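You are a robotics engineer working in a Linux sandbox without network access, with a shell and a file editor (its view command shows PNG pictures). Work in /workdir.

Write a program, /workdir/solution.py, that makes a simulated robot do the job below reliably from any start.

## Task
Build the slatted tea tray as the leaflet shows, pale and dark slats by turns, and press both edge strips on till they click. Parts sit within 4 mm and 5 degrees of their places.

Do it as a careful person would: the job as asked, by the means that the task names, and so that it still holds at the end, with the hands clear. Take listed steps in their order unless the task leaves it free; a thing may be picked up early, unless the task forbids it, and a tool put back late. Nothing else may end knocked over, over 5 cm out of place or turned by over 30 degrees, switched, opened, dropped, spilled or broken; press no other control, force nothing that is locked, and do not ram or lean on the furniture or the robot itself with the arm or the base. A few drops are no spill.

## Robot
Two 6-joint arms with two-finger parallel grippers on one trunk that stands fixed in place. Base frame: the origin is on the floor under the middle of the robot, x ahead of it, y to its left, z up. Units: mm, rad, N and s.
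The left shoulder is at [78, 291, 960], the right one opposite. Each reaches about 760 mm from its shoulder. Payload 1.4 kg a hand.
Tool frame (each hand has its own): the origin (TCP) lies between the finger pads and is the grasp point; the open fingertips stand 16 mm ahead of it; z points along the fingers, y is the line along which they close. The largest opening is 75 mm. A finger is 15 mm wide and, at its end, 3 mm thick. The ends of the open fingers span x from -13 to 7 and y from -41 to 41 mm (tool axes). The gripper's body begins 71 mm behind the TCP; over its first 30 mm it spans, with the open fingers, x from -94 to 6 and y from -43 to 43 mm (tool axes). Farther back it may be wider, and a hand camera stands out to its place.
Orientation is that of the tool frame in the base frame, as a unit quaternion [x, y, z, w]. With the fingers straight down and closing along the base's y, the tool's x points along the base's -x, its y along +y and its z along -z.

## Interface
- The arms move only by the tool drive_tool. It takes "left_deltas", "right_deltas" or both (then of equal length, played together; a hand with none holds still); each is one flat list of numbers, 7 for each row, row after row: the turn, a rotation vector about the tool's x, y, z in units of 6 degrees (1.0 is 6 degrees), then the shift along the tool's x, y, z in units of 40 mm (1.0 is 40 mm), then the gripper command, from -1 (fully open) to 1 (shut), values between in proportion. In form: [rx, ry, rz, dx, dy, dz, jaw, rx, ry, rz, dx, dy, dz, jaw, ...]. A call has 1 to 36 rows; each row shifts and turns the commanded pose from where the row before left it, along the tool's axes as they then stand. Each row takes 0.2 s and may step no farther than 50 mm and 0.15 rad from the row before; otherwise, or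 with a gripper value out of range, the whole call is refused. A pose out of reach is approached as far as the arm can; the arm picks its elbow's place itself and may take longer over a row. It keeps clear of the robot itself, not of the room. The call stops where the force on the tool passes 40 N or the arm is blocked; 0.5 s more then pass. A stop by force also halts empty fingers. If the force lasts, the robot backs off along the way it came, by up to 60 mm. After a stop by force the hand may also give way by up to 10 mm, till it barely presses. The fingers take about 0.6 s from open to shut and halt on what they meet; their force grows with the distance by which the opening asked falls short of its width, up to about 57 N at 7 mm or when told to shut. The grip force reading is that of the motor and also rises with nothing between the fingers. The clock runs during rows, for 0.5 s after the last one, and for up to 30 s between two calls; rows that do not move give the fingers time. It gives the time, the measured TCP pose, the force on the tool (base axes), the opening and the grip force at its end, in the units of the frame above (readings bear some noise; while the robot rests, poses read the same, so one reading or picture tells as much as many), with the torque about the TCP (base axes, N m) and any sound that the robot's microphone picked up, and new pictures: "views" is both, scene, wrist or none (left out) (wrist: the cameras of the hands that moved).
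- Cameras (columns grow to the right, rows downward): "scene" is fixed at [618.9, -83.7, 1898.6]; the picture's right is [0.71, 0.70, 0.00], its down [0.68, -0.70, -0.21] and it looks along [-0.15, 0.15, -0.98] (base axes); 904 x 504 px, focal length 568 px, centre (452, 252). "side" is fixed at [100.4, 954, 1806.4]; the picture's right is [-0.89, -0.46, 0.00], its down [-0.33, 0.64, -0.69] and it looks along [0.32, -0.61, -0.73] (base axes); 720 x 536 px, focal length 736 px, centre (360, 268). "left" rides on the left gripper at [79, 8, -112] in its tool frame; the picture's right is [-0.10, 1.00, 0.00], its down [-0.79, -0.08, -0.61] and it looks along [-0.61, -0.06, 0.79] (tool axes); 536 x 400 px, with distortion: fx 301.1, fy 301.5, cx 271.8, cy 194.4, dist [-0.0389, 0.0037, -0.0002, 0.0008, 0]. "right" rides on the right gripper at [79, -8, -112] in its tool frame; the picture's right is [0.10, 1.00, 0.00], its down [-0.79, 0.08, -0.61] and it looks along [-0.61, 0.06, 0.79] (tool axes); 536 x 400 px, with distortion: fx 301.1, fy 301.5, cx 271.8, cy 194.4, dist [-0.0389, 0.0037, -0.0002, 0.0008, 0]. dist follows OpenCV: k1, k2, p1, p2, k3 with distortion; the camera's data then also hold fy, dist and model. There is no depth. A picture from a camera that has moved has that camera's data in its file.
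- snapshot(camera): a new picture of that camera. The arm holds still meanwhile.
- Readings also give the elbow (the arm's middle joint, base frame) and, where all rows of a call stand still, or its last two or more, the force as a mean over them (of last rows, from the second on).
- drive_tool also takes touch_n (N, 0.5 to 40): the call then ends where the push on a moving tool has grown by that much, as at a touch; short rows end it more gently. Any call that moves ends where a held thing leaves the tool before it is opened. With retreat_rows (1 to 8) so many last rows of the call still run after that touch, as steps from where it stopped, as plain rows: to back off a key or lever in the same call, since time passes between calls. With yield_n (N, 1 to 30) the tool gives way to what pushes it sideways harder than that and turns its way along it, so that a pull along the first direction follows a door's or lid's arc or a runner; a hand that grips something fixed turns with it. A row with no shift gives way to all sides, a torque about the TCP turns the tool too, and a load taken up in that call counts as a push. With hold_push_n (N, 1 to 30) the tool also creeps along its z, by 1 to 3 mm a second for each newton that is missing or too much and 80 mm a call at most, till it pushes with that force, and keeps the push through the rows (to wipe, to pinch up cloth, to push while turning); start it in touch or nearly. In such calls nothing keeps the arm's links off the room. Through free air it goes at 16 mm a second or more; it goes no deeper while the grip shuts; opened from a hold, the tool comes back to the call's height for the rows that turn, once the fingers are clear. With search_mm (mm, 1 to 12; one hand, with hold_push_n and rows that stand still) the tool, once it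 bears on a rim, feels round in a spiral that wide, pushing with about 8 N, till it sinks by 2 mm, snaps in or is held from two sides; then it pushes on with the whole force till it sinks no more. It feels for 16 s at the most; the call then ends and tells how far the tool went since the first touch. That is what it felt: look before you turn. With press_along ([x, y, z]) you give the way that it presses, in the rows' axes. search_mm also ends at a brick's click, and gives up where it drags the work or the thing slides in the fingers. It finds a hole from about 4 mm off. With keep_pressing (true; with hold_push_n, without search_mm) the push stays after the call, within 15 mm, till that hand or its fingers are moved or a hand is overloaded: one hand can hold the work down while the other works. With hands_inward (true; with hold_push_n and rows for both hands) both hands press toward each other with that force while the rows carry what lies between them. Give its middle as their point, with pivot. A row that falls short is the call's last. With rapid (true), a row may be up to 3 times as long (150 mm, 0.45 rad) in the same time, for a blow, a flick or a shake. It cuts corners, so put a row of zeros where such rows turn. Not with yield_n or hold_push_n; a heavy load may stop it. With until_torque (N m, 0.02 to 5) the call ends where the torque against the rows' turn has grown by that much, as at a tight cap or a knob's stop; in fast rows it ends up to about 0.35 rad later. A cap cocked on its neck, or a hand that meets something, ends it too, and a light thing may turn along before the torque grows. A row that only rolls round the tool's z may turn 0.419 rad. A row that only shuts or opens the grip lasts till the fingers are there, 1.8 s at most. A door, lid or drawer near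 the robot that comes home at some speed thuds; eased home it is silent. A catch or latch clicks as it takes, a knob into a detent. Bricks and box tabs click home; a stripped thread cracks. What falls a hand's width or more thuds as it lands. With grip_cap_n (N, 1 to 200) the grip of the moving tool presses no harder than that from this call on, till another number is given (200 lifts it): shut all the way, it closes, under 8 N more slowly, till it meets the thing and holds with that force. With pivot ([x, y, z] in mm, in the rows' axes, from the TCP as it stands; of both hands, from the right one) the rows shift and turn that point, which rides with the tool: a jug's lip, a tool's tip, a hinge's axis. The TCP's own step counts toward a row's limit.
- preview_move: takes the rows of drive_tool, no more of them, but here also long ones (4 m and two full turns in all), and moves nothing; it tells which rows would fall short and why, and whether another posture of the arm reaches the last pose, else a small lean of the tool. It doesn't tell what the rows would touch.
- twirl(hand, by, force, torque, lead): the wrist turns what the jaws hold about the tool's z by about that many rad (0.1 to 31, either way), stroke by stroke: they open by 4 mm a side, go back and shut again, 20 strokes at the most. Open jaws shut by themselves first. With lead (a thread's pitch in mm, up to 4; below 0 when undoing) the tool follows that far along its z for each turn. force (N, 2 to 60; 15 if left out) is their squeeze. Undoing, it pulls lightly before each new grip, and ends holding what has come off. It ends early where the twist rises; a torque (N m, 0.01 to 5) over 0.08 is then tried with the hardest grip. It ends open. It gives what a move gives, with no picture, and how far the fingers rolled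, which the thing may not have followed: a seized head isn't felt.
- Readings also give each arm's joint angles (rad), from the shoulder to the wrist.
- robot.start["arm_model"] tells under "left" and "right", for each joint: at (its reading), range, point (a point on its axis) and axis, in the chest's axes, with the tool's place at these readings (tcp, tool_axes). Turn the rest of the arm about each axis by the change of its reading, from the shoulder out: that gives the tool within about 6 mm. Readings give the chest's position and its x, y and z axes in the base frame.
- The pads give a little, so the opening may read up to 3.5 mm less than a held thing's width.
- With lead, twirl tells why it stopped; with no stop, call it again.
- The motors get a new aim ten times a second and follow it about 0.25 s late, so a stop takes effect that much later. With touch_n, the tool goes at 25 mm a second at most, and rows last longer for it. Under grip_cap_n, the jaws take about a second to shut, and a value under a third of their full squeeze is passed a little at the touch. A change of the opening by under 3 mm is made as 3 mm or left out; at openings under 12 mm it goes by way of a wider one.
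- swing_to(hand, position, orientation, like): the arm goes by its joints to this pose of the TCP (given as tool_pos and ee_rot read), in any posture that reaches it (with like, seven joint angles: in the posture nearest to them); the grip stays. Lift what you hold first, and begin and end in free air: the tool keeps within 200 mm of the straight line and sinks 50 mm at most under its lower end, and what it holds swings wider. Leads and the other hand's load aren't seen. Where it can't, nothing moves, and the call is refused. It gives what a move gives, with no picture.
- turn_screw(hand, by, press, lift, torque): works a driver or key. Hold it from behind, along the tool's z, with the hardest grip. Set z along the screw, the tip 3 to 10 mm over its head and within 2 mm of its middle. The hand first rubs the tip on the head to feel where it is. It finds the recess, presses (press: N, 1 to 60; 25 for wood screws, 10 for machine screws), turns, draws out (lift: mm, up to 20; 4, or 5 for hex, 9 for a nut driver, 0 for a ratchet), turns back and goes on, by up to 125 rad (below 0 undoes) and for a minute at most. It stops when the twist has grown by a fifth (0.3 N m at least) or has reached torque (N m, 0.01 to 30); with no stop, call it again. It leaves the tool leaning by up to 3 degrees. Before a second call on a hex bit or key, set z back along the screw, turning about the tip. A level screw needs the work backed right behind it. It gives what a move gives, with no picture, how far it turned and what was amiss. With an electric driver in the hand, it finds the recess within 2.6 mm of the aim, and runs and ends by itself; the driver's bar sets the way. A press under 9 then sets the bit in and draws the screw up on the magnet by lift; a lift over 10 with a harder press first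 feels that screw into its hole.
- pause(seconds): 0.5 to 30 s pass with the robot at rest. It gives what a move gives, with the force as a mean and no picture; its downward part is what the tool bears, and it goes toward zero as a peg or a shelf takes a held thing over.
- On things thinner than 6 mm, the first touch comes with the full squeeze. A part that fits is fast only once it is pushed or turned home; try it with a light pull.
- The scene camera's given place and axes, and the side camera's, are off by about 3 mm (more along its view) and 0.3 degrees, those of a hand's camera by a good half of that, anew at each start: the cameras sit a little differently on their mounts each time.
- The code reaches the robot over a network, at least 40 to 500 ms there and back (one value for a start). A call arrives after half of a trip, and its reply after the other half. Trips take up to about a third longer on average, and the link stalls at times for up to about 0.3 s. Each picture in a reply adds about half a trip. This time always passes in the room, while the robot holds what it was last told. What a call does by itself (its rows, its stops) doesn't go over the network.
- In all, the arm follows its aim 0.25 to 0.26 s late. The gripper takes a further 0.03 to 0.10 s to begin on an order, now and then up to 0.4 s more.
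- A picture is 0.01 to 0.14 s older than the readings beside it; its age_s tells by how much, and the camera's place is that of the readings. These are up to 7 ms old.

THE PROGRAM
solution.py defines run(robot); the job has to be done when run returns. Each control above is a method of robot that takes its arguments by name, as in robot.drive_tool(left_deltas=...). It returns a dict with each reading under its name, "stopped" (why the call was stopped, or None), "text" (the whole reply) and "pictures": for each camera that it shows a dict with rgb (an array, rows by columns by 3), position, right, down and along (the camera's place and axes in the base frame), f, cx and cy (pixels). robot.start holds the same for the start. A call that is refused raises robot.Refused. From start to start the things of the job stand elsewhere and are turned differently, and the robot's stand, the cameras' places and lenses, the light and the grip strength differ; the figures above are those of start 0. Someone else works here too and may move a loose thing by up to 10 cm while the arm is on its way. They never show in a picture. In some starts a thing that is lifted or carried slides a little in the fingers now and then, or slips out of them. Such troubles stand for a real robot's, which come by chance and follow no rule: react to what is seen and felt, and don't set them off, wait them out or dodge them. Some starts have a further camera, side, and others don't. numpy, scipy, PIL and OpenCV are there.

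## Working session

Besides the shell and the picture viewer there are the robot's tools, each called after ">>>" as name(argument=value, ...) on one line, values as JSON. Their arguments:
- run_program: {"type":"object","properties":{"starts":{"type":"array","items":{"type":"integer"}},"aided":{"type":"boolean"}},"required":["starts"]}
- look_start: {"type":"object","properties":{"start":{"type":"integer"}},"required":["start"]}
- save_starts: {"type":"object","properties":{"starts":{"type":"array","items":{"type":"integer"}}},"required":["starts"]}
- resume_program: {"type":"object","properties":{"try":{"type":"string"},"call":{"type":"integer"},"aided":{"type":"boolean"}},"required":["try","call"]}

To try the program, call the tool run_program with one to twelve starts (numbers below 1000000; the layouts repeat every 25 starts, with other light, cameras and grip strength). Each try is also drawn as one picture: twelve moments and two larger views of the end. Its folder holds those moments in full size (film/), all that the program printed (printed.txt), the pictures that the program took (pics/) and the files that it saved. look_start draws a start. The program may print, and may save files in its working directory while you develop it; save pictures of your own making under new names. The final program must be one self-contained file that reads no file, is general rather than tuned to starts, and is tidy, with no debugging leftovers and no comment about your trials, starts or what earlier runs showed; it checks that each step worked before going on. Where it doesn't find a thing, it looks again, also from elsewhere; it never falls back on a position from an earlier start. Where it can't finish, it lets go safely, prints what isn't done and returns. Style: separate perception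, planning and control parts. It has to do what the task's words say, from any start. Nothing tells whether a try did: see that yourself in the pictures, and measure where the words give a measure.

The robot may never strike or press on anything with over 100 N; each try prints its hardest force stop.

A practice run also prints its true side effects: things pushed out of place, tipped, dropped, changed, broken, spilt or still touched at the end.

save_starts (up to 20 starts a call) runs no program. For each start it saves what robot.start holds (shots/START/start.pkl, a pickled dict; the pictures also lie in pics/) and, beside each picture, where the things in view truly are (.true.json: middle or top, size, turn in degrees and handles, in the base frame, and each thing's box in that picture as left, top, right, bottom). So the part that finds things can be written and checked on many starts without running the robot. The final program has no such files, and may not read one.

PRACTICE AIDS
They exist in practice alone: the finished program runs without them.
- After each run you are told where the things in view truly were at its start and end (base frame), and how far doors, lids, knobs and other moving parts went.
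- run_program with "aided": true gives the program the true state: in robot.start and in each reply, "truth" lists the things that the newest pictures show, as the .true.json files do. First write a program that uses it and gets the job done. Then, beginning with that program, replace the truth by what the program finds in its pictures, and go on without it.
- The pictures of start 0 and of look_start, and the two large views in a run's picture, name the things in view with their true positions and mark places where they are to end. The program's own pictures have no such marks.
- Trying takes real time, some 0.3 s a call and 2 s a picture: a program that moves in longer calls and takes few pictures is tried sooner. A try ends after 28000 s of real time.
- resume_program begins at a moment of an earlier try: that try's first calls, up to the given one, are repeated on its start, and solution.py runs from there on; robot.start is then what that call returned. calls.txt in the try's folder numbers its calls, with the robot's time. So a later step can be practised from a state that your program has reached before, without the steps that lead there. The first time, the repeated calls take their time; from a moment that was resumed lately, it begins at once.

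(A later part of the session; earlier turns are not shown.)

```bash
cd /workdir; python3 dev/summ.py 052_start151 | tail -14; python3 dev/summ.py 052_start157 | tail -22
```

```text
L269 pale slat(403 -286|-88) right off0 p10 ->(426 35 788|0) pl2 | 56s c21 in1 w1 lk53-58 
L301 pale slat(508 -241|81) right off0 p25 ->(425 109 788|0) pl3 | 62s c22 in1 w1 lk59-64 
L334 dark slat(568 -234 739|-86) right off0 p10 ->(427 -1 788|0) pl1 | 55s c18 in1 w0 lk65-70 
L362 hook dark slat(642 -274|-90) | 45s c9 in0 w0 lk71-72 
L377 dark slat(528 -276|-93) right off0 p10 ->(426 -75 788|0) pl0 | 58s c20 in1 w0 lk73-78 
L407 hook dark slat(760 -253 739|-81) | 52s c11 in0 w0 lk79-80  HIGH
L425 hook dark slat(641 -266|-82) | 39s c8 in0 w0 lk81-82 
L439 dark slat(527 -278|-82) right off7 p15 ->(425 72 788|0) pl2 | 59s c20 in1 w1 lk83-88 
L470 strip(331 421|90) left off0 p10 ->(350 -2 800|-89) pl1 | 66s c19 in1 w1 lk89-94  HIGH
L501 press_strip strip(350 -1 801|-89) | 22s c11 in0 w0 lk95-95  SNAP
L514 strip(527 291 739|0) left off40 p20 ->(502 -0 801|-89) pl0 | 262s c103 in4 w26 lk96-106  !the edge strip does not go in
L662 recover | 37s c15 in0 w0 lk107-108  HIGH
L684 strip(539 238|-57) left off40 p20 ->(502 -0 801|-89) pl0 | 176s c66 in3 w13 lk109-119  HIGH
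L781 press_strip strip(502 -0 802|-89) | 49s c20 in0 w0 lk120-120  SNAP
L122 strip(372 -53|90) left off0 p15 ->(472 220|0) plNone | 37s c14 in0 w0 lk26-29 
L143 strip(322 -55|-90) left off0 p15 ->(472 274|0) plNone | 38s c14 in0 w0 lk30-33 
L164 pull_frame (419 -53|-90) | 25s c11 in0 w0 lk34-35 
L178 bearer(519 165|1) left off0 p10 ->(386 -48 775|-89) pl0 | 58s c22 in1 w1 lk36-41 
L211 bearer(470 126|0) left off-90 p25 ->(490 148|0) plNone | 34s c13 in0 w0 lk42-45 
L231 bearer(491 149|-0) left off18 p20 ->(466 -49 775|-89) pl1 | 57s c23 in1 w1 lk46-51 
L265 pale slat(365 -344|-89) right off0 p10 ->(426 -11 788|0) pl1 | 65s c22 in1 w1 lk52-57 
L298 pale slat(414 -315|-91) right off0 p10 ->(427 -86 788|0) pl2 | 51s c18 in1 w0 lk58-63 
L326 pale slat(462 -357|-87) right off0 p10 ->(427 -160 788|0) pl3 | 58s c21 in1 w1 lk64-69 
L358 pale slat(520 -357|-88) right off0 p20 ->(426 62 788|0) pl0 | 52s c18 in1 w0 lk70-75 
L386 dark slat(563 -333|-89) right off0 p10 ->(427 25 788|0) pl0 | 66s c22 in1 w1 lk76-81 
L419 hook dark slat(638 -326 739|85) | 46s c11 in0 w0 lk82-83 
L436 dark slat(529 -323|83) right off0 p10 ->(427 -48 788|-0) pl1 | 68s c21 in1 w1 lk84-89 
L468 hook dark slat(723 -289 739|-79) | 46s c10 in0 w0 lk90-91 
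L484 hook dark slat(608 -303|-80) | 38s c8 in0 w0 lk92-93 
L498 dark slat(527 -313|-76) right off0 p10 ->(427 -122 788|0) pl2 | 61s c22 in1 w0 lk94-99 
L530 strip(473 274 739|0) left off0 p10 ->(350 -49 800|-89) pl0 | 55s c19 in1 w1 lk100-105 
L560 press_strip strip(350 -49 802|-89) | 26s c12 in0 w0 lk106-106  SNAP
L574 strip(475 220 739|0) left off20 p30 ->(502 -48 801|-89) pl1 | 275s c105 in4 w27 lk107-116  !the edge strip does not go in
L724 recover | 36s c13 in0 w0 lk117-118  HIGH
L744 strip(547 185|-59) left off40 p30 ->(502 -48 801|-89) pl1 | 128s c45 in2 w7 lk119-127  HIGH
L811 press_strip strip(502 -48 802|-89) | 53s c20 in0 w0 lk128-128  HIGH SNAP
```

```bash
cd /workdir; cat src/g_plan.py
```

```text
# ======================================================================================
# Planning: grasps, free spots and pushes
# ======================================================================================

HALF_TURN = flat_pose(0, 0, 0, np.pi)
CLEAR_Z = TABLE_Z + PEG_Z + 16      # over the kit's parts
HIGH_Z = TABLE_Z + 195              # over other things on the table
CEILING_Z = TABLE_Z + 235           # up to which the wrist can keep the fingers pointing down
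NEAREST_X = 418.0                   # to which the frame's middle is drawn
FAR = 1e3


def clearance(world, tool, opening, ignore=()):
    """The least distance from a hand, coming straight down to a pose, to the things round it."""
    points = transform(tool, hand_points(opening))
    if world.foreign[cells_of(points)].any():
        return -FAR
    least = transform(tool, BODY_POINTS)[:, 2].min() - TABLE_Z
    points = np.vstack([points + rise * UP for rise in (4, 25, 50)])
    points = points[points[:, 2] < CLEAR_Z]
    for part in world.known():
        if part not in ignore and part.state != HELD and len(points):
            local = transform(inverse(part.pose), points)
            local = local[part.shape.bounds.depth(local) < 10]
            least = min(least, part.shape.depth(local).min()) if len(local) else least
    return least


def shortfall(value, enough, least):
    """A cost that grows from 0 where there is enough to 1 at the least, and is infinite below."""
    return np.inf if value < least else max(0.0, (enough - value) / (enough - least)) ** 2


@dataclass(frozen=True)
class Grasp:
    """The fingers across a part, so far from its middle toward the hand's camera."""

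    hand: Hand
    kind: Kind
    offset: float
    pitch: float

    @property
    def tool(self):
        """The tool's pose in the part's frame."""
        height = self.kind.tips_z + 16 * np.cos(self.pitch) + 7 * abs(np.sin(self.pitch))
        return pose((-self.offset - 12 * np.sin(self.pitch), 0, height), hand_axes(0, self.pitch))

    @property
    def cost(self):
        return ((self.pitch - 12 * DEG) / (22 * DEG)) ** 2 + 0.6 * (self.offset / self.kind.grip_range) ** 2


@dataclass
class Stance:
    """A grasp at one pose of a part, with the opening that fits there."""

    grasp: Grasp
    where: np.ndarray
    opening: float
    cost: float

    @property
    def tool(self):
        return self.where @ self.grasp.tool


def usual_grasps(world, kind):
    return [Grasp(hand, kind, share * kind.grip_range, pitch) for hand in world.hands
            for share in (-0.5, 0, 0.33, 0.66, 1) for pitch in np.arange(5 * DEG, kind.most_pitch + 0.01, 5 * DEG)]


def awkward_grasps(world, kind):
    """Grasps that will do to bring a part nearer: also by its end, and with the hand leaning far."""
    end = kind.grip_range if kind is PAN else min(kind.size[0] / 2 - 12, 90)
    return [Grasp(hand, kind, share * end, pitch * DEG) for hand in world.hands
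            for share in (-1, -0.6, -0.3, 0, 0.3, 0.6, 0.8, 1) for pitch in (5, 15, 25, 32, 38, 43, 47)]


def stance(world, part, grasp, where, gaps, least_room, rise=0.0):
    """The better of the two ways round to have this grasp on the part at a pose, or None."""
    options = []
    for turned in (where, where @ HALF_TURN):
        tool = turned @ grasp.tool
        if grasp.hand.kinematics.solve(tool)[1] < -25:
            continue
        room = grasp.hand.room(tool)
        room = min(room, grasp.hand.room(shifted(tool, rise * UP))) if rise and room >= least_room else room
        for gap in gaps if room >= least_room else ():
            opening = grasp.kind.grip_width + 2 * gap
            clear = clearance(world, tool, opening, [part])
            cost = 2 * shortfall(room, 22, least_room) + shortfall(clear, 5, 1) + 0.08 * (gaps[0] - gap)
            options.append(Stance(grasp, turned, opening, cost))
            if clear > 5:
                break
    return min((option for option in options if option.cost < np.inf), key=lambda option: option.cost, default=None)


def taking(world, part, grasp, where=None):
    return stance(world, part, grasp, part.pose if where is None else where, (9, 6, 4), 9)


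def setting(world, part, grasp, where, rise=0.0):
    return stance(world, part, grasp, where, (4,), 8, rise)


def place_pose(world, kind, place):
    return world.frame.pose @ kind.places[place]


def seating(world, part, grasp, place):
    rise = max(part.kind.entry_z, WALL_Z) + 5 - part.kind.places[place][2, 3]
    return setting(world, part, grasp, place_pose(world, part.kind, place), rise)


@dataclass
class Transfer:
    """One hand takes a part and sets it down: in a place of the frame, or on the table."""

    part: Part
    take: Stance
    leave: Stance
    place: int = None

    @property
    def cost(self):
        return self.take.cost + self.leave.cost + self.take.grasp.cost


def cheapest(options):
    return min(options, key=lambda option: option.cost, default=None)


def plan_direct(world, kind, places):
    """The easiest way to bring a loose part of this kind straight into one of these places."""
    parts, options = world.those(LOOSE, kind), []
    for grasp in usual_grasps(world, kind) if parts else ():
        takes = [(part, take) for part in parts for take in [taking(world, part, grasp)] if take]
        for place in places if takes else ():
            leave = seating(world, parts[0], grasp, place)
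            options += [Transfer(part, take, leave, place) for part, take in takes if leave]
    return cheapest(options)


def plan_take(world, part):
    """The easiest way to take a part where it lies."""
    takes = (taking(world, part, grasp) for grasp in usual_grasps(world, part.kind))
    return min(filter(None, takes), key=lambda take: take.cost + take.grasp.cost, default=None)


def plan_move(world, part, where):
    """The easiest way to lay a part at a pose on the table."""
    takes = (taking(world, part, grasp) for grasp in usual_grasps(world, part.kind) + awkward_grasps(world, part.kind))
    pairs = [(take, setting(world, part, take.grasp, where)) for take in takes if take]
    return cheapest([Transfer(part, take, leave) for take, leave in pairs if leave])


def free_spots(world, part, margin, reserved=False):
    """Poses on the table where the part would lie this far from all else, and from reserved cells."""
    free = np.minimum(world.free_distance([part], reserved) - margin, distance_inside(world.table) - 12)
    spots = GRID[::6, ::6].reshape(-1, 2)
    spine = np.linspace(-0.5, 0.5, 13) * (part.kind.size[0] - part.kind.size[1])
    for yaw in np.arange(0, np.pi, 15 * DEG):
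        line = spots[:, None] + np.outer(spine, (np.cos(yaw), np.sin(yaw)))
        for x, y in spots[free[cells_of(line)].min(axis=1) > part.kind.size[1] / 2]:
            yield flat_pose(x, y, TABLE_Z, yaw)


def plan_put_down(world, hand, next_grasp=None):
    """The nearest free spot where a hand can lay its load as it holds it, and a further grasp reaches it."""
    part = hand.load

    def effort(where):
        radius, turn = np.linalg.norm(where[:2, 3] - hand.kinematics.base), wrap(yaw_of(where) - yaw_of(part.pose))
        return ((radius - 450) / 90) ** 2 + turn ** 2 + np.linalg.norm((where - part.pose)[:2, 3]) / 200

    for margin, room, clear in ((48, 12, 4), (14, 12, 4), (6, 5, 0)):
        spots = [where @ turn for where in free_spots(world, part, margin) for turn in (np.eye(4), HALF_TURN)]
        for where in sorted(spots, key=effort)[:600]:
            tool = hand.laying(where)
            if hand.room(tool) <= room or clearance(world, tool, part.kind.grip_width + 12) <= clear:
                continue
            again = next_grasp and taking(world, part, next_grasp, where)
            if not next_grasp or again and again.cost < 0.5:
                return where
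    return None


def plan_relay(world, part, places, reserved=False):
    """A way to lay a part where a hand can take it on to one of the places."""
    takes = [take for grasp in awkward_grasps(world, part.kind) for take in [taking(world, part, grasp)] if take]
    takes = sorted(takes, key=lambda take: take.cost + 0.5 * take.grasp.cost)[:3]
    seats = [seating(world, part, grasp, place) for grasp in usual_grasps(world, part.kind) for place in places]
    best_by_pitch = {}
    for seat in sorted(filter(None, seats), key=lambda seat: seat.cost + seat.grasp.cost):
        best_by_pitch.setdefault(seat.grasp.pitch, seat)
    seats = list(best_by_pitch.values())
    if not takes or not seats:
        return None

    def awkwardness(where):
        total = np.linalg.norm((where - part.pose)[:2, 3]) / 400
        for grasp in (takes[0].grasp, seats[0].grasp):
            out = where[:2, 3] - grasp.hand.kinematics.base
            total += ((np.linalg.norm(out) - 450) / 90) ** 2 + 0.3 * np.sin(yaw_of(where) - np.arctan2(*out[::-1])) ** 2
        return total

    options = []
    for where in sorted(free_spots(world, part, 22, reserved), key=awkwardness)[:400]:
        again = ((taking(world, part, seat.grasp, where), seat) for seat in seats)
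        onward = min((Transfer(part, take, seat).cost for take, seat in again if take), default=None)
        for take in takes if onward is not None else ():
            leave = setting(world, part, take.grasp, where)
            if leave:
                options.append((leave.cost + onward + take.cost + 0.02 * len(options), Transfer(part, take, leave)))
                break
        if len(options) >= 20:
            break
    return min(options, key=lambda option: option[0])[1] if options else None


class Fitting:
    """The way of a held part into a place, told by how far its two bearing points lie from theirs.

    Such offsets are two rows of along, across and up. The end under the hand's camera goes in
    first, well clear of the wall before it, and is then drawn up to that wall to let in the other.
    """

    TILT, STEP, CAUGHT = np.array([0.0, 8.5]), 9.0, 4.0

    def __init__(self, world, part, place, where):
        self.world, self.part, self.kind, self.place = world, part, part.kind, place
        self.local = part.kind.places[place]
        if where[:3, 0] @ self.pose[:3, 0] < 0:
            self.local = self.local @ HALF_TURN
        self.entry = self.kind.entry_z - self.local[2, 3]

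    @property
    def pose(self):
        return self.world.frame.pose @ self.local

    def offsets(self):
        points = np.outer(SIDES, (self.kind.bearing, 0, 0))
        return transform(inverse(self.pose) @ self.part.pose, points) - points

    def heights(self):
        return self.offsets()[:, 2]

    def tool(self, offsets):
        """The pose of the tool that has the part at these offsets."""
        _, across, up = (offsets[1] - offsets[0]) / (2 * self.kind.bearing)
        return self.pose @ pose(offsets.mean(axis=0), rotation((0, -up, across))) @ inverse(self.part.node.local)

    def hover(self, rise=5.0):
        """The offsets at which the part is lined up, clear of walls and pegs."""
        height = max(self.kind.entry_z, WALL_Z) + rise - self.local[2, 3]
        return np.c_[np.full(2, self.kind.end_room), np.zeros(2), height + self.TILT]

    def inside(self):
        return self.heights() < self.entry - self.CAUGHT

    def next_landing(self, aside):
        """The offsets from which the next landing starts, those it aims at, and which ends are in doubt."""
        heights, inside, room = self.heights(), self.inside(), self.kind.end_room
        if inside.all():
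            along, doubtful = 0.0, np.ones(2, bool)
            start, goal = np.full(2, heights.max() + 3), np.full(2, max(heights.max() - 14, self.kind.rest_z - 7))
        elif inside.any():
            along, doubtful = -room if inside[0] else room, ~inside
            start, goal = self.entry + np.where(inside, -self.STEP - 1, 4), np.full(2, self.entry - self.STEP)
        else:
            along, doubtful = room, np.ones(2, bool)
            start, goal = self.entry + 3 + self.TILT, self.entry - self.STEP + self.TILT
        flat = np.c_[np.full(2, along), aside * doubtful]
        return np.c_[flat, start], np.c_[flat, goal], doubtful

    def sweep(self, goal, doubtful):
        """Offsets that wipe the doubtful ends to and fro across their openings, or round them for pegs."""
        phases = np.linspace(0, 4 * np.pi, 17)[1:]
        sizes = np.interp(phases, (0, 1.5, 6, 4 * np.pi), (3, 6.5, 6, 0))
        wipes = np.c_[sizes * np.cos(phases) * (self.kind.end_room == 0) * 0.7, sizes * np.sin(phases), 0 * phases]
        return [goal + np.outer(doubtful, wipe) for wipe in wipes]

    def is_down(self):
        return self.heights().max() < self.kind.rest_z + self.kind.leeway

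    def is_in(self):
        return self.is_down() and (np.abs(self.offsets()[:, :2]) < (7, 3.5)).all()


def front_spot(world, strip):
    """The pose nearest the robot at which a strip can lie before the frame, leaving finger room."""
    free = np.minimum(world.free_distance([strip]) - 14, distance_inside(world.table) - 9)
    spine = np.c_[np.zeros(19), np.linspace(-130, 130, 19)]
    sideways = sorted(np.arange(-60, 61, 10), key=abs)
    for x, shift in itertools.product(np.arange(GRID[0, 0, 0], strip.pose[0, 3] - 8, 2.0), sideways):
        y = world.frame.pose[1, 3] + shift
        if free[cells_of(spine + (x, y))].min() > STRIP.size[1] / 2:
            return flat_pose(x, y, TABLE_Z, 90 * DEG)
    return None


def frame_spot(world, ignore=()):
    """The pose nearest the robot to which the frame can be drawn, square to it, leaving finger room."""
    frame, options = world.frame, []
    yaw = yaw_of(frame.pose) + wrap(90 * DEG - yaw_of(frame.pose), np.pi)
    wanted = {STRIP: 26, BEARER: 22}
    gaps = [(distance_inside(~part.footprint()), wanted.get(part.kind, 8), 3 if part.kind is STRIP else 1)
            for part in world.those(LOOSE) if part is not frame and part not in ignore]
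    gaps += [(distance_inside(world.table), 10, 3), (distance_inside(~world.foreign), 10, 3)]
    body = np.array([*itertools.product(np.linspace(-1, 1, 31), np.linspace(-1, 1, 19), [0])]) * FRAME.size / 2
    x, y = frame.pose[:2, 3]
    for nearer, aside in itertools.product(np.arange(0, max(x - NEAREST_X, 1), 4), np.arange(-40, 41, 5)):
        way = [flat_pose(x - share * nearer, y + share * aside, TABLE_Z, yaw) for share in (0.5, 1)]
        cells = cells_of([transform(where, body) for where in way])
        lacks = [(max(0, gap - distance[cells].min()), gap, weight) for distance, gap, weight in gaps]
        crowding = sum(weight * lack + FAR * (lack > gap) for lack, gap, weight in lacks)
        off_centre = 0.1 * abs(y + aside) + 0.4 * max(0, abs(y + aside - 50) - 80)
        options.append((0.15 * abs(aside) + off_centre + 1.5 * crowding - nearer, way[-1]))
    return min(options, key=lambda option: option[0])[1]


def frame_way(world, goal):
    """The cells over which the frame passes on its way to a goal."""
    return fill_hull(np.vstack([transform(where, FRAME.shape.bounds.corners) for where in (world.frame.pose, goal)]))


@dataclass
class Pull:
    """A grip on a wall of the frame, in the frame's axes, and the pose to which it draws the frame."""

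    hand: Hand
    grip: np.ndarray
    wall: float
    opening: float
    goal: np.ndarray
    cost: float


def plan_pull(world, goal):
    """The best way to draw the frame toward a goal: by a long wall, or end by end once slats are in it."""
    now, holds, options = world.frame.pose, [], []
    for side, along in () if world.those(SEATED, PALE_SLAT) else itertools.product(SIDES, (-30, 0, 30)):
        hold = flat_pose(along, side * (INNER_Y + HALF_WIDTH) / 2, WALL_Z - 1)
        holds.append((hold, HALF_WIDTH - INNER_Y, 10, goal, (along / 30) ** 2))
    for end in SIDES:
        hold, pivot = flat_pose(end * (INNER_X + HALF_LENGTH) / 2, 0, WALL_Z + 2, 90 * DEG), pose((-end * 110, 0, 0))
        way = (inverse(now) @ goal @ hold)[1, 3]
        swung = now @ pivot @ flat_pose(0, 0, 0, end * np.clip(way, -60, 60) / 253) @ inverse(pivot)
        holds.append((hold, HALF_LENGTH - INNER_X, 4, swung, 30 - abs(way) / 10))
    for (hold, wall, gap, where, cost), hand in itertools.product(holds, world.hands):
        for turn, pitch in itertools.product((0, np.pi), (10, 18, 25, 32)):
            grip, opening = hold @ pose(axes=hand_axes(turn, pitch * DEG)), wall + 2 * gap
            room = min(hand.room(now @ grip), hand.room(where @ grip))
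            if room > 4 and clearance(world, now @ grip, opening, [world.frame]) > 2:
                total = cost + 2 * shortfall(room, 22, 4) + (pitch / 30) ** 2
                options.append(Pull(hand, grip, wall, opening, where, total))
    return cheapest(options)


def fingertips_at(point, axes):
    return pose(point - axes @ TIP, axes)


@dataclass
class Push:
    """The shut fingertips go down at one pose and then along the table by a shift."""

    hand: Hand
    tool: np.ndarray
    shift: np.ndarray
    cost: float


def plan_hook(world, part):
    """A push that brings a part which lies beyond any grasp nearer: from behind it, or else on its end.

    At full stretch the fingertips may land on the part's far edge, as pressing down carries them past it.
    """
    hand = min(world.hands, key=lambda hand: np.linalg.norm(part.pose[:2, 3] - hand.kinematics.base))
    out = np.r_[part.pose[:2, 3] - hand.kinematics.base, 0]
    along, across = (part.pose[:3, k] * np.sign(part.pose[:3, k] @ out) for k in (0, 1))
    length, width = part.kind.size[:2] / 2
    radius, out = np.linalg.norm(out), unit(out)
    slant = along @ out
    spots = ((0, np.clip(radius - 460, 50, 130), 6 * slant ** 2), (0.35, 80, 1.5), (0.75, 60, 2))
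    pushes = [(-share * length * along + (width + behind) * across, -unit(across + out), reach, cost + extra)
              for behind, extra in ((11, 0), (7, 0.6), (4, 1.5), (1, 3), (-2, 4.5)) for share, reach, cost in spots]
    pushes += [(end * (length + 14) * along - 2 * across, -unit(end * along + 0.6 * across), 55, 9 + end * slant)
               for end in SIDES]
    on_table, options = distance_inside(world.table) > 30, []
    pushes = [push for push in pushes if on_table[cells_of(part.pose[:3, 3] + push[1] * push[2])]]
    for (offset, way, reach, cost), lean, spin in itertools.product(pushes, range(10, 62, 3), (-85, 85)):
        point = part.pose[:3, 3] + offset + 4.5 * UP
        heading = np.arctan2(*(point[:2] - hand.kinematics.base)[::-1])
        tool = fingertips_at(point, hand_axes(heading, lean * DEG) @ rotation((0, 0, spin * DEG)))
        if hand.kinematics.solve(tool)[1] < -25 or way @ tool[:3, 0] < -0.5:
            continue
        cost += shortfall(hand.room(tool), 14, 4) + (lean / 40) ** 2
        if cost < np.inf:
            clear = min(clearance(world, shifted(tool, share * reach * way), 0, [part]) for share in (0, 0.5))
            options.append(Push(hand, tool, reach * way, cost + shortfall(clear, 5, 0)))
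    return cheapest([option for option in options if option.cost < np.inf])


def plan_press(world, point):
    """The hand and pose whose shut fingertips press most squarely on a point."""
    options = []
    for hand, yaw, pitch in itertools.product(world.hands, range(-60, 61, 30), range(8, 41, 4)):
        heading = np.arctan2(*(point[:2] - hand.kinematics.base)[::-1])
        axes = hand_axes(heading, pitch * DEG) @ rotation((0, 0, yaw * DEG))
        tool = fingertips_at(point, axes)
        cost = shortfall(hand.room(tool), 25, 6) + (pitch / 20) ** 2 + (yaw / 90) ** 2
        options.append(Push(hand, tool, -UP, cost))
    return cheapest([option for option in options if option.cost < np.inf])


class Handover:
    """One hand holds a strip on end, and the other takes it from its underside."""

    SPOT, PITCH = np.array([400.0, 0.0, TABLE_Z + 250]), -15 * DEG

    def __init__(self, giver, taker):
        self.give, self.receive = Grasp(giver, STRIP, 25, self.PITCH), Grasp(taker, STRIP, -25, self.PITCH)
        on_end = pose(self.SPOT, hand_axes(-giver.side * 90 * DEG, 90 * DEG) @ DOWN)
        underside = on_end @ pose((0, 0, STRIP.size[2]), rotation((np.pi, 0, 0)))
        self.offered = on_end @ self.give.tool
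        self.accepted = underside @ self.receive.tool @ pose((0, 0, 10))

    def level_pose(self, hand):
        """A pose beside the spot, with the strip level and high enough to be swung on end."""
        return pose(self.SPOT + (0, hand.side * 40, -30), hand_axes(-hand.side * 90 * DEG, self.PITCH))


def park_pose(hand):
    return hand.kinematics.from_polar(hand.side * 62 * DEG, 250, 990, 0, 5 * DEG)


def watch_pose(hand, point, distance=275.0):
    """A pose from which the hand's camera looks at a point from the hand's own side."""
    bearing = -hand.side * 58 * DEG
    position = point[:2] - distance * np.array([np.cos(bearing), np.sin(bearing)])
    return pose(np.r_[position, TABLE_Z + 190], hand_axes(bearing, 28 * DEG))


def lookout_poses(world, hand):
    """Poses from which a hand's camera surveys its half of the table."""
    y = world.frame.pose[1, 3] if world.frame.state != LOST else 0.0
    lookouts = ((390, 130, 200, 30, 10), (420, 230, 150, 85, 15), (500, 270, 200, 0, 25))
    return [pose((x, y + hand.side * aside, TABLE_Z + height), hand_axes(-hand.side * yaw * DEG, pitch * DEG))
            for x, aside, height, yaw, pitch in lookouts]
```

```bash
cd /workdir; sed -n 514,665p runs/052_start151/trace.txt | cut -c1-200 | sed -e 's/  */ /g'
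```

```text
1045.5 #543 carry_out edge strip(527.1 291.9 739.9|0.0) left off40 p20 open48 ->(502.8 -0.2 801.0|-89.5) pl0 c0.0/0.0
1049.9 #544 . l [481.2 290.7 842.9] e [-2.1 -0.5 -0.4] [ 0.1 0.7 -0.2] F [ 2.7 -1.4 0. ] o48.4 
1049.9 #545 LOOK 96 ok l[-0.6 -0.3 0.5][ 0. -0. -0.1] M100 fr69
1053.2 #546 . l [483.5 292.2 782.8] e [ 0.2 -0.4 4.7] [-0. 0.1 -0. ] F [ 0.3 -0.4 0.6] o48.4 
1053.2 #547 LOOK 97 ok l[0. 0.1 0.2][-0. -0. -0.] M86 fr79
1055.0 #548 . l [483.2 292. 778.5] e [-0.1 -1.4 4. ] [-0.1 0.2 0. ] F [-5.5 0.3 1.7] o48.4 
1056.7 #549 . l [482.6 292.9 761.5] e [-0.6 -0. 3.1] [-0.1 0.1 0. ] F [-0.1 -0.3 0.9] o48.4 
1058.1 #550 . l [482.9 293.2 756. ] e [-0.3 -0.1 7.7] [-0.1 0.1 -0. ] F [-1.5 -0.2 2.8] o48.4 
1058.1 #550 tool left [ 0. 0. -0.4]
1059.2 #551 . l [483. 292.9 756.9] e [-0.1 -0.8 4.5] [-0.1 0.1 -0. ] F [ 5.7 -0.9 1.3] o48.4 
1060.9 #552 . l [483.5 293.3 756.6] e [ 0.4 -0. 4.2] [-0.1 -0.1 -0. ] F [ 0.6 -1. 1.8] o29.2 
1063.7 #553 . r [ 353.3 -234.9 929.1] e [-3.5 -0.9 -1.2] [-0.4 0. -0. ] F [-3.7 0.1 -1.5] o75.2 
1070.2 #554 . l [502.4 49.8 846.6] e [-0.9 4.4 -0.7] [0.7 0.3 0.6] F [ 1.8 -0.5 1.1] o29.2 [-6.6 -0.8 27.2 -6.7 2.5 32.6]
1070.2 #557 tool left [0. 0. 0.]
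1070.2 #557 LOOK 98 ok l[-0.2 0.2 -0.7][ 0. 0.4 -0. ] r[-0.4 -0.1 -0.2][-0. 0. 0.] grip[ 0.3 -0.2 -0.4][-0.4 -0.2 -0.1] off[-7.6 -1.6 26.5 -7.6 1.3 31.2] M98 fr88 ed57 ed98
1074.8 #558 . l [503.2 44.3 839.9] e [-0.7 3.8 1. ] [0.6 0.5 0.3] F [1. 0.3 0.3] o29.2 [-0.8 1.3 19.1 -1. 1.1 26.9]
1075.9 #559 . l [502.3 44.5 835.2] e [-0.6 4.6 0. ] [0.7 0.7 0.3] F [ 9.4 -4. 0.9] o29.2 [-1.1 0.4 14.4 -1.2 0.2 22.2]
1077.0 #560 . l [500.4 43.2 830.7] e [-2.2 4. -4.3] [0.8 1. 0.1] F [ 5.6 -2.8 -0.1] o29.2 [ 0.3 -1.3 10. 0.1 -2.2 17.7]
1077.0 #563 LOOK 99 ok l[ 0.1 -0.4 0.5][-0. 0. 0.1] r[-0. -0.2 -0. ][ 0. -0. -0.] grip[-0. -0.1 -0. ][0.1 0.1 0. ] off[-0.7 -3.2 9.1 -0.8 -4.2 16.3] M93 fr88 ed54 ed93 be69
1081.0 #564 . l [500.8 42.6 831.3] e [-3.6 4.5 -3.7] [0.8 1.1 0.1] F [-2.8 0.9 -1.6] o29.2 [ 1. -1.2 10.4 0.8 -1.7 18.6]
1082.2 #565 . l [502.5 41.5 833.4] e [-2.9 2.6 -1.6] [ 0.7 0.8 -0. ] F [ 2.5 -0.3 -1.2] o29.2 [ 2.2 0.6 12.2 2. 0. 21.2]
1083.2 #566 . l [502.9 42. 833. ] e [-1.9 2.3 -1.8] [0.6 0.5 0.1] F [ 1.8 -1.5 0.5] o29.2 [ 1.6 0.9 11.9 1.4 0.8 20.9]
1083.2 #569 LOOK 100 ok l[-0.6 -0.1 -0.2][0. 0.1 0. ] r[-0.2 -0. 0. ][-0. -0. -0.] grip[-0.1 0. -0. ][-0.1 0.1 -0. ] off[ 1.3 -0.5 11.9 1.2 -1.6 20.5] M90 fr86 ed54 ed90 be72
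1083.2 #569 _work_in 
1087.9 #570 . l [502.7 42.6 822.8] e [-1.1 1.2 3. ] [ 0.6 0.1 -0.2] F [ 2.9 -1.1 2.2] o29.2 [ 1.4 1.3 1.8 1.2 -0.1 10.4]
1089.4 #571 . l [502.3 42.8 825.1] e [-0.9 0.2 -3.8] [ 0.7 0.2 -0.2] F [ 5. -2.9 -1.3] o29.2 [ 1.5 0.6 2.6 1.1 -0.1 16.1]
1091.0 #572 . l [503.9 43.4 822.1] e [-0.7 -0.2 4.7] [-1. 0.2 -0.4] F [-3.9 3.1 -0.1] o29.2 [0.4 2. 1.7 0.3 1.8 8.4]
1091.0 #572 follow 
1095.1 #573 . l [503.1 42.1 821.6] e [0.8 0.1 4.6] [-0.4 -0.1 -0. ] F [-2.2 1.9 0.3] o29.2 [1.4 1. 2. 1.4 1.6 6.3]
1096.6 #574 . l [502.5 42.8 824.2] e [ 1.5 1.5 -4.6] [ 0.9 -0.1 0. ] F [-8.2 3.1 -3.1] o29.2 [ 1.5 0.6 2. 1.2 0.5 14.5]
1098.3 #575 . l [503.4 43. 821.8] e [ 0.1 -0.8 4.4] [-0.7 -0.2 -0.3] F [-3.9 2.1 0. ] o29.2 [0.7 1.5 1.7 0.6 1.9 7.4]
1098.3 #575 follow 
1102.4 #576 . l [503.6 43.4 821.3] e [2.4 0.9 4.3] [-0.6 -0.2 0.2] F [-8.1 3.7 0.7] o29.2 [0.3 1.3 1.5 0.2 2.7 6.5]
1103.9 #577 . l [502.3 42.6 824. ] e [ 1.9 0.9 -4.8] [ 1.2 -0.4 -0.1] F [ 0.2 -0.8 -1.2] o29.2 [ 1.6 0.5 2.2 1.3 0.5 13.5]
1105.7 #578 . l [503.6 43. 822.4] e [ 0.8 -1.2 5. ] [-0.7 -0.3 -0.3] F [-1.8 0.7 -0.4] o29.2 [0.7 1.5 2.4 0.6 2.5 7.9]
1105.7 #578 follow 
1109.8 #579 . l [503.2 42.1 821.8] e [ 2.4 -0.7 4.8] [-0.8 -0.2 -0.2] F [-2.5 1.9 -0.5] o29.2 [1.6 1.1 1.7 1.5 2. 7.5]
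1111.2 #580 . l [501.5 42.9 825.2] e [ 2.7 0.9 -3.7] [ 0.6 -0.5 -0.1] F [ 4.7 -2.6 -0.5] o29.2 [ 1.5 0.5 2.5 1.1 -1.9 16.6]
1112.9 #581 . l [502.3 42.6 823.3] e [ 1.1 -2. 5.8] [-1.1 -0.1 -0.5] F [ 8.1 -2.3 0.6] o29.2 [ 1.3 1. 2.7 1.2 -0.8 10. ]
1112.9 #581 follow 
1117.0 #582 . l [502.9 42.4 821.9] e [ 3.4 -1.1 4.9] [-0.9 -0.3 0.3] F [ 0.6 -0.3 0.8] o29.2 [1.3 0.8 1.7 1.2 1.8 7.9]
1118.4 #583 . l [502.6 43. 825. ] e [ 3.3 0.2 -3.9] [ 0.7 -0.7 -0.4] F [ 4.9 -2.5 -0.8] o29.2 [ 1.3 0.7 2.4 1. 1.3 16. ]
1120.1 #584 . l [502.9 42.5 822. ] e [ 1.1 -2.8 4.6] [-1. -0.5 -0.5] F [-11.7 4.9 -0.5] o29.2 [1.3 0.5 1.6 1.2 2.6 8.4]
1120.1 #584 follow 
1124.1 #585 . l [502.4 42.5 822.1] e [ 2.1 -1.9 5.3] [-0.9 -0.6 -0.4] F [-1. 1.2 0.4] o29.2 [1.2 0.2 1.9 1.1 1.8 8.2]
1125.6 #586 . l [500.8 43.3 825.6] e [ 3.1 -0.2 -3.5] [ 0.5 -0.8 -0.2] F [ 5. -3.4 -1.3] o29.2 [ 1.2 0.2 2.8 0.7 -3.3 17.3]
1127.3 #587 . l [502.4 43.1 823.1] e [ 2.4 -3. 5.7] [-1.1 -0.5 -0.3] F [ 6.9 -3.6 0.1] o29.2 [ 0.7 1.3 2.5 0.6 -0.7 9.9]
1127.3 #587 follow 
1131.4 #588 . l [502.4 42.5 822.3] e [ 4.4 -2.2 5.2] [-1. -0.6 0.2] F [ 2. -1.3 1.4] o29.2 [1.3 1. 1.9 1.2 0.1 8.6]
1133.4 #589 . l [495. 46.1 846.8] e [-2.6 2.6 -9.5] [ 1.3 1.1 -0. ] F [-1.4 -0.1 -2.9] o29.2 [-2.4 -7.1 26.8 -2.5 -7.3 32.4]
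1133.4 #593 LOOK 101 ok l[-0.1 -0.3 0.1][-0. 0.1 0. ] r[-0.1 -0.1 0.1][0. 0. 0.] grip[-0. 0. -0.][-0.1 0.1 -0. ] off[-3.7 -8.5 26.6 -3.7 -9.1 31.6] M97 fr87 ed52 ed97 be67
1138.5 #594 . l [500.7 43.3 846.2] e [-2.8 2.3 -1.3] [ 1. 1. -0.] F [ 4.1 -1.9 0.5] o29.2 [ 0.7 -1.4 25.1 0.5 -1.2 34. ]
1140.0 #595 . l [502.7 42.5 840.4] e [-1.6 0.7 2.1] [ 0.7 0.4 -0.1] F [ 7. -3. 1.3] o29.2 [ 1.6 1. 19.1 1.4 0.5 28.7]
1141.1 #596 . l [501.3 44.9 834.4] e [-2.6 2.2 0.2] [ 0.7 0.4 -0. ] F [ 0.4 -1.4 -0.6] o29.2 [-0.9 -0.8 13.3 -1.1 -0.5 22.2]
1141.1 #599 LOOK 102 ok l[-0.3 -0.1 -0.2][-0. 0. 0.] r[-0. -0. 0.1][-0. -0. -0.] grip[-0. -0. -0.][ 0. 0. -0.] off[-1.9 -1.8 13. -2. -1.8 21.7] M92 fr89 ed54 ed92
1141.1 #599 _work_in 
1145.7 #600 . l [502.4 44.3 828.6] e [-2.8 2.1 8.7] [0.7 0.4 0.2] F [-10.7 4.4 0.9] o29.2 [-0.2 0. 7.6 -0.3 1.1 16.3]
1145.7 #600 follow 
1149.7 #601 . l [503.2 42.3 820.9] e [-1.1 0.6 1.5] [0.1 0.4 0.2] F [-2.9 1.4 -0.5] o29.2 [ 2. 1.1 -0.9 1.8 1.1 10.2]
1151.2 #602 . l [502.7 42.8 822.2] e [-1.4 1.3 -6.7] [0.6 0.6 0.3] F [-3.7 1.8 -1.6] o29.2 [ 1.7 0.5 -0.6 1.3 0.8 13.9]
1152.9 #603 . l [503.5 42.1 820.7] e [-2.2 -0.8 3.3] [-1.1 0.8 0.1] F [-2.9 2. 0.8] o29.2 [1.9 1.2 0. 1.8 1.7 7.7]
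1152.9 #603 follow 
1157.0 #604 . l [503.5 41.3 820.6] e [-0.1 -0.9 3.7] [-1. 0.6 0.2] F [ 0.5 -0.2 1.2] o29.2 [2.7 1.4 0.1 2.5 1.3 7.4]
1158.4 #605 . l [502.7 42.8 823.4] e [ 0.3 1.5 -5.4] [0.9 0.4 0.5] F [12.8 -6.7 -0.9] o29.2 [ 1.6 0.6 1. 1.3 0.7 14.2]
1160.1 #606 . l [503.7 42.6 821. ] e [-1.1 -1.3 3.6] [-1.2 0.3 -0.1] F [-3.7 1.2 0.2] o29.2 [1.4 1.8 0.2 1.3 1.4 8.3]
1160.1 #606 follow 
1164.2 #607 . l [502.8 42. 820.9] e [ 0.3 -1.1 4. ] [-1.2 0.3 0.2] F [-2.8 0.6 0.5] o29.2 [2. 0.8 0.1 1.9 0.7 8.2]
1165.6 #608 . l [502.7 42.4 822.4] e [ 0.8 0.3 -6.5] [1. 0.5 0.1] F [ 3.9 -1.8 -1.2] o29.2 [ 2.1 0.5 0.1 1.7 0.5 13. ]
1167.3 #609 . l [503.8 43.2 820.9] e [-0.5 -1.5 3.6] [-1. 0.5 -0.2] F [-1. 1.3 0. ] o29.2 [0.7 1.4 0.4 0.6 2.1 7.8]
1167.3 #609 follow 
1171.3 #610 . l [502.7 42.2 821.2] e [ 0.6 -1.3 4.6] [-0.9 0.2 0. ] F [-0.6 -0.2 1.2] o29.2 [1.7 0.4 0.9 1.6 1.3 7.6]
1172.8 #611 . l [502.3 42.9 822.7] e [ 1.9 0.4 -6.5] [ 0.7 -0.2 0.5] F [ 5.3 -2.9 -0.3] o29.2 [ 1.6 0.6 0. 1.2 0. 14.1]
1174.4 #612 . l [502.9 42.4 820.7] e [ 0.2 -2.8 3.3] [-1.3 0.4 -0. ] F [-11.9 6. -0.4] o29.2 [ 1.7 1.1 -0.2 1.5 0.3 8.4]
1174.4 #612 follow 
1178.5 #613 . l [502.6 42. 821.2] e [ 2. -2.4 4.5] [-1.3 0.1 0.3] F [-9.2 5.8 -0.2] o29.2 [2. 0.8 0.4 1.9 0.1 8.6]
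1180.0 #614 . l [502.7 42.7 822.4] e [ 2. -0.7 -6.7] [ 0.7 -0. -0.2] F [ 4.2 -2.3 -1.5] o29.2 [ 1.8 0.8 -0.2 1.4 0.8 13.9]
1181.6 #615 . l [503. 42.8 820.8] e [-0.1 -3.3 3.4] [-1.2 0.3 -0.5] F [-9.8 4.8 -1.3] o29.2 [1.2 0.8 0.1 1.1 1.3 8.1]
1181.6 #615 follow 
1185.7 #616 . l [503.1 42.7 821.4] e [ 1.4 -2.4 4.5] [-1.2 0.1 -0.4] F [ 3.2 -1.1 1.9] o29.2 [1.3 0.7 0.6 1.2 2. 8.6]
1187.2 #617 . l [501.5 42.8 824.2] e [ 2.5 -1.4 -4.9] [ 0.1 -0.3 0.1] F [10.8 -6.6 -1.9] o29.2 [ 2. 0.5 0.8 1.4 -2.1 17.1]
1188.9 #618 . l [503.3 43.4 823.2] e [ 1.8 -3.4 5.7] [-1.8 -0.2 0.1] F [-12.8 5.9 -0.1] o29.2 [ 0.8 1.7 1.7 0.6 0.7 12.1]
1188.9 #618 follow 
1193.0 #619 . l [502.6 42.3 821.7] e [ 3.6 -3.1 4.7] [-1.4 -0.1 0.5] F [-2.3 1.5 0.6] o29.2 [1.8 0.8 0.7 1.6 0.2 9.5]
1195.1 #620 . l [496.3 46.5 845.9] e [ -2.4 2.3 -10.3] [1.2 1.2 0.1] F [ 0.7 -0.7 -1.8] o29.2 [-2.6 -5.8 25.6 -2.7 -6.4 32.2]
1195.1 #623 LOOK 103 ok l[-0.3 -0. 0.5][0.2 0.2 0. ] r[-0.1 -0.2 -0.2][ 0. 0. -0.1] grip[-0.2 0. -0.5][-0. 1.6 0. ] off[-3.5 -6.7 27.5 -3.5 -8.5 26.9] M96 fr87 ed54 ed96 be65
1199.5 #624 . l [501.1 44. 842.5] e [-2.4 1.9 -5.1] [ 0.9 1. -0. ] F [ 9.8 -4.5 -0.8] o29.2 [ 0.6 -0.5 22.8 0.5 -1.4 29.6]
1201.0 #625 . l [501.3 44.7 834.9] e [-2.8 2.1 -6.3] [1.1 0.9 0. ] F [ 1.7 -1.1 0.1] o29.2 [-0.1 -0.5 15.2 -0.2 -0.6 22.1]
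1201.0 #628 LOOK 104 ok l[-0. -0.2 0. ][-0.1 0. -0. ] r[-0. 0. 0.1][ 0. -0. 0.] grip[-0.1 -0. -0.2][0. 0.2 0. ] off[-1.6 -2.4 14.8 -1.7 -2. 21.4] M93 fr90 ed62 ed93 be67
1201.0 #628 _work_in 
1205.9 #629 . l [503.9 42.9 822. ] e [-1. 0.4 2.8] [0.6 0.5 0.3] F [ 2.1 -1.4 0.8] o29.2 [ 2. 1.6 1. 1.7 2.7 11.8]
1207.0 #630 . l [504.1 44.1 821.2] e [-0.5 -0.6 4.7] [-0.6 0.2 0.1] F [ 1. -0.8 0.5] o29.2 [0.5 2. 1.2 0.4 2.6 8.6]
1207.0 #630 follow 
1211.1 #631 . l [502.6 42. 821.2] e [ 0.1 -1.6 4.7] [-0.5 0.3 -0. ] F [10.6 -3.3 2.1] o29.2 [2.5 1. 1.5 2.4 0. 8.2]
1212.6 #632 . l [502.2 43.3 824.9] e [ 1.1 0.8 -3.4] [0.7 0. 0.2] F [11.7 -6.8 -0.7] o29.2 [ 2. 0.8 2.3 1.5 -0.6 18.1]
1214.2 #633 . l [504.1 44. 821.3] e [ 0.5 -1.1 4.4] [-1. 0.4 0. ] F [-4.1 1.4 0.3] o29.2 [0.7 2.2 0.9 0.5 2.1 9.7]
1214.2 #633 follow 
1218.2 #634 . l [502.6 43. 820.9] e [ 1.7 -0.7 4.7] [-0.7 0.2 0.3] F [-2.4 1.7 0.6] o29.2 [1.5 0.8 0.9 1.4 0.7 8.4]
1219.7 #635 . l [502.2 43.3 824.3] e [ 1.9 0.6 -4.3] [ 0.9 -0.1 0. ] F [ 4.2 -2.5 0.5] o29.2 [ 1.9 0.7 1.9 1.4 -0.2 17.1]
1221.4 #636 . l [503.7 44. 821.8] e [ 1. -1.5 4.9] [-1.1 -0.1 0.1] F [-2.9 2. 0.5] o29.2 [ 0.7 1.5 1.2 0.5 2.7 10.7]
1221.4 #636 follow 
1225.6 #637 . l [502.6 42.7 821.3] e [ 2.1 -1.3 4.8] [-0.7 0.2 -0. ] F [-0.1 0.5 2.3] o29.2 [1.9 0.7 1.2 1.7 0.7 8.9]
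1227.0 #638 . l [501.4 43.3 824.6] e [ 3. 0.2 -3.7] [ 0.7 -0.2 0.3] F [ 4.2 -3.3 -0.5] o29.2 [ 1.9 0.4 2. 1.4 -1.9 17.9]
1228.8 #639 . l [502.5 42.8 821.3] e [ 1.5 -3. 4.4] [-0.9 -0.1 -0.1] F [-10.4 4.7 -0.3] o29.2 [ 1.8 1.3 0.9 1.6 -0.5 9.6]
1228.8 #639 follow 
1232.8 #640 . l [502.1 42.8 821.4] e [ 3.3 -2. 5.1] [-1.1 -0.1 0.1] F [-3.6 2.2 1.9] o29.2 [ 1.9 0.9 0.8 1.7 -0.8 10.2]
1234.3 #641 . l [502.5 43.6 824.6] e [ 3.2 -0.9 -3.9] [ 0.6 -0.3 -0.3] F [-1. -0.7 -2.5] o29.2 [ 1.7 0.9 1.9 1.2 0.4 18.3]
1235.9 #642 . l [503.9 44.6 822. ] e [ 2.5 -2.3 5.1] [-1.1 -0.3 -0.3] F [ 3.7 -1.7 2.1] o29.2 [ 0.2 1.8 1.4 -0. 3.1 11. ]
1235.9 #642 follow 
1240.0 #643 . l [502.7 43. 821.6] e [ 3.5 -2.2 5.4] [-1.3 -0.5 -0.2] F [ 1.9 -0.1 1.9] o29.2 [ 1.8 0.5 0.7 1.6 2. 11. ]
1241.4 #644 . l [500.9 43.5 824.6] e [ 4.2 -0.6 -4. ] [ 0.6 -0.6 -0.2] F [ 0.9 -1.2 -2.2] o29.2 [ 1.8 0.6 2. 1.2 -3.8 18. ]
1243.1 #645 . l [502.1 44.6 821.8] e [ 3. -2.3 4.8] [-1.4 -0.3 -0.5] F [-2.8 0.9 1.2] o29.2 [ 0.2 1.5 0.8 -0.1 -2.2 11.4]
1243.1 #645 follow 
1247.2 #646 . l [502.2 43.4 822.1] e [ 5. -1.7 5.6] [-1.3 -0.4 0.1] F [ 2.9 -1.5 2.9] o29.2 [ 1.4 1. 1.2 1.1 -0.4 11.5]
1249.2 #647 . l [496.2 47. 845.2] e [ -0.6 3.1 -10.6] [ 0.9 0.9 -0.2] F [ 1.8 -0.8 -1.4] o29.2 [-2.3 -5.6 24.6 -2.5 -6.4 34.1]
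1249.2 #650 LOOK 105 ok l[-0.1 -0. -0.1][0. 0.2 0. ] r[ 0.1 -0.1 -0. ][ 0. -0. -0.] grip[-0.1 0. -0.3][-0.1 0.5 -0. ] off[-3.6 -6.7 24.7 -3.7 -8. 31.3] M96 fr88 ed59 ed96 be74
1253.5 #651 . l [500.7 44.5 844.9] e [-1.3 2.7 -3.3] [ 0.9 0.7 -0.1] F [-8.3 2.7 -1.1] o29.2 [ 0.3 -1.4 24.8 0.2 -1. 33. ]
1255.0 #652 . l [502.1 44.2 838.4] e [-0.6 2.3 -1.2] [ 0.8 0.3 -0.1] F [-9.3 3.3 -1.1] o29.2 [ 0.7 0.2 18.1 0.6 0.3 26.8]
1256.3 #653 . l [502. 44.8 833.3] e [-0.7 2.6 -3.4] [ 0.9 0.5 -0.1] F [-12.2 4.8 -1.8] o29.2 [ 0. -0. 13.2 -0.1 0. 21.2]
1256.3 #656 LOOK 106 ok l[-0.2 -0.3 -0.1][-0.1 0. 0. ] r[-0.1 -0. 0.1][-0. 0. 0.] grip[ 0. -0. -0.2][0. 0.1 0. ] off[-0.8 -2.1 12.2 -1. -1.6 20.9] M92 fr88 ed60 ed92 be69
1256.3 #656 _work_in 
1261.0 #657 . l [502.1 44.6 827.8] e [-1. 2.4 8.6] [0.7 0.4 0.2] F [-0.4 0. 4.3] o29.2 [ 0.3 -0.4 7.1 0.1 0.7 16.6]
1261.0 #657 follow 
1265.0 #658 . l [502.6 42.1 820. ] e [-0.3 -0.1 1. ] [-0.3 0.5 -0. ] F [-2. 1.6 0. ] o29.2 [ 3.2 0.5 -1.9 2.9 0. 11.7]
1266.1 #659 . l [503.2 42.8 819.8] e [-1. -0.9 3.2] [-1.3 0.8 -0.1] F [-7.8 5.2 0.3] o29.2 [ 2.2 0.8 -0.8 2. 0.8 8.7]
1266.1 #659 follow 
1270.1 #660 . l [503. 42.1 820.1] e [ 0.4 -1.1 3.6] [-0.9 0.7 0.2] F [-3.8 1.7 0.9] o29.2 [ 2.7 0.6 -0. 2.6 0.9 7.7]
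1271.6 #661 . l [502.6 42.9 821.2] e [ 1.3 0.7 -7. ] [0.8 0.5 0.2] F [ 4. -2.6 -1.3] o29.2 [ 2.4 0.4 -1. 2. 0. 13.4]
1273.2 #662 . l [503.6 43.1 819.9] e [-0.2 -1.9 2.9] [-1.5 0.7 -0.1] F [-4.4 2.8 0.9] o29.2 [ 2. 1.3 -1. 1.8 1.4 9.2]
1273.2 #662 follow 
1277.3 #663 . l [502.9 42.5 819.8] e [ 1.2 -1.8 3.3] [-1.1 0.7 0.2] F [-3. 1.5 0. ] o29.2 [ 2.4 0.5 -0.5 2.2 0.9 8. ]
1278.8 #664 . l [502.4 42.8 821.1] e [ 1.6 -0.6 -7.2] [0.7 0.5 0. ] F [-3.8 0.8 -0.8] o29.2 [ 2.7 0.2 -1.3 2.2 0. 13.8]
1280.4 #665 . l [503.6 43.8 819.8] e [ 0.4 -2.1 2.8] [-1.5 0.9 -0.2] F [-3.8 2.9 1.1] o29.2 [ 1.3 1.1 -1.2 1.1 1.7 9.1]
1280.4 #665 follow 
1284.5 #666 . l [503.1 42.6 819.8] e [ 1.4 -2.7 3.4] [-1.3 0.6 -0.2] F [-0.9 1.5 2. ] o29.2 [ 2.4 0.7 -0.8 2.2 1.2 8.4]
1286.0 #667 . l [502.7 43.4 821.7] e [ 3.1 -0.7 -6.7] [0.6 0. 0.1] F [ 6. -3.4 -0.3] o29.2 [ 2.1 1.1 -0.8 1.6 -0.7 14.7]
1287.7 #668 . l [504. 44.2 819.7] e [ 2. -2.5 2.7] [-1.6 0.4 0.1] F [-11.2 5.1 -0.1] o29.2 [ 0.9 1.8 -1.4 0.6 1.7 9.4]
1287.7 #668 follow 
1291.7 #669 . l [502.8 43.2 820.4] e [ 3.4 -2.5 4.1] [-1.5 0.3 0.2] F [-3. 1.6 0.6] o29.2 [ 1.9 1. -0.5 1.7 -0. 9.8]
1293.3 #670 . l [502.7 43.6 822.1] e [ 3.3 -0.9 -6.4] [ 0.5 0. -0.2] F [11.8 -6.5 -1. ] o29.2 [ 1.9 0.7 -0.5 1.4 0.4 15.4]
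1295.0 #671 . l [503.7 44.2 820.6] e [ 1.8 -3. 3.6] [-1.5 0.2 -0.6] F [-2.9 1.4 0.5] o29.2 [ 0.8 1.5 -0.4 0.6 1.6 10.1]
1295.0 #671 follow 
1299.1 #672 . l [503. 43.4 820.4] e [ 2.9 -2.5 3.9] [-1.5 0.2 -0.5] F [1.9 0.1 1.6] o29.2 [ 1.6 0.6 -0.6 1.4 1.6 9.9]
1300.5 #673 . l [502. 43.4 822.2] e [ 4.6 -1.5 -6.2] [ 0.3 -0.1 0.2] F [ 1.7 -2. -1.3] o29.2 [ 2.1 0.6 -0.7 1.6 -1.6 16. ]
1302.2 #674 . l [503.3 43.2 821. ] e [ 3.4 -4.5 4. ] [-1.8 -0.1 -0. ] F [ 3. -2.3 0.6] o29.2 [ 2. 1.6 -0.3 1.7 0.5 11.2]
1302.2 #674 follow 
1306.3 #675 . l [502.7 43.5 821.3] e [ 5.4 -3.5 4.8] [-1.7 -0.1 0.4] F [-3.6 1.4 1.3] o29.2 [ 1.6 1. 0.1 1.4 -0.1 11. ]
1308.3 #676 . l [495.5 48.9 844.5] e [ -1.6 3.3 -11.4] [1.1 1.2 0.2] F [-1.2 -1. -1.5] o29.2 [-4.1 -6.8 24.2 -4.2 -7. 32.4]
1308.3 #676 MISHAP the edge strip does not go in
1308.3 #676 recover
1309.8 #677 . l [496.5 51.7 843.6] e [ 0.9 2.8 -1.1] [0.3 0.3 0.2] F [-7.7 2.7 -1.2] o29.2 [-6.9 -6.2 23.7 -7. -5.5 30.8]
1310.9 #678 . l [496.1 53.6 842.6] e [-0.4 2. -3.9] [0.5 0.7 0.1] F [-2.9 1.7 0. ] o29.2 [-9.1 -6.9 23.3 -9.1 -5.6 28.4]
1311.9 #679 . r [ 356.7 -235.2 931. ] e [ 0.2 -0.4 0.2] [-0.1 -0.1 -0. ] F [ 0.4 -0.2 0.6] o75.2 
```

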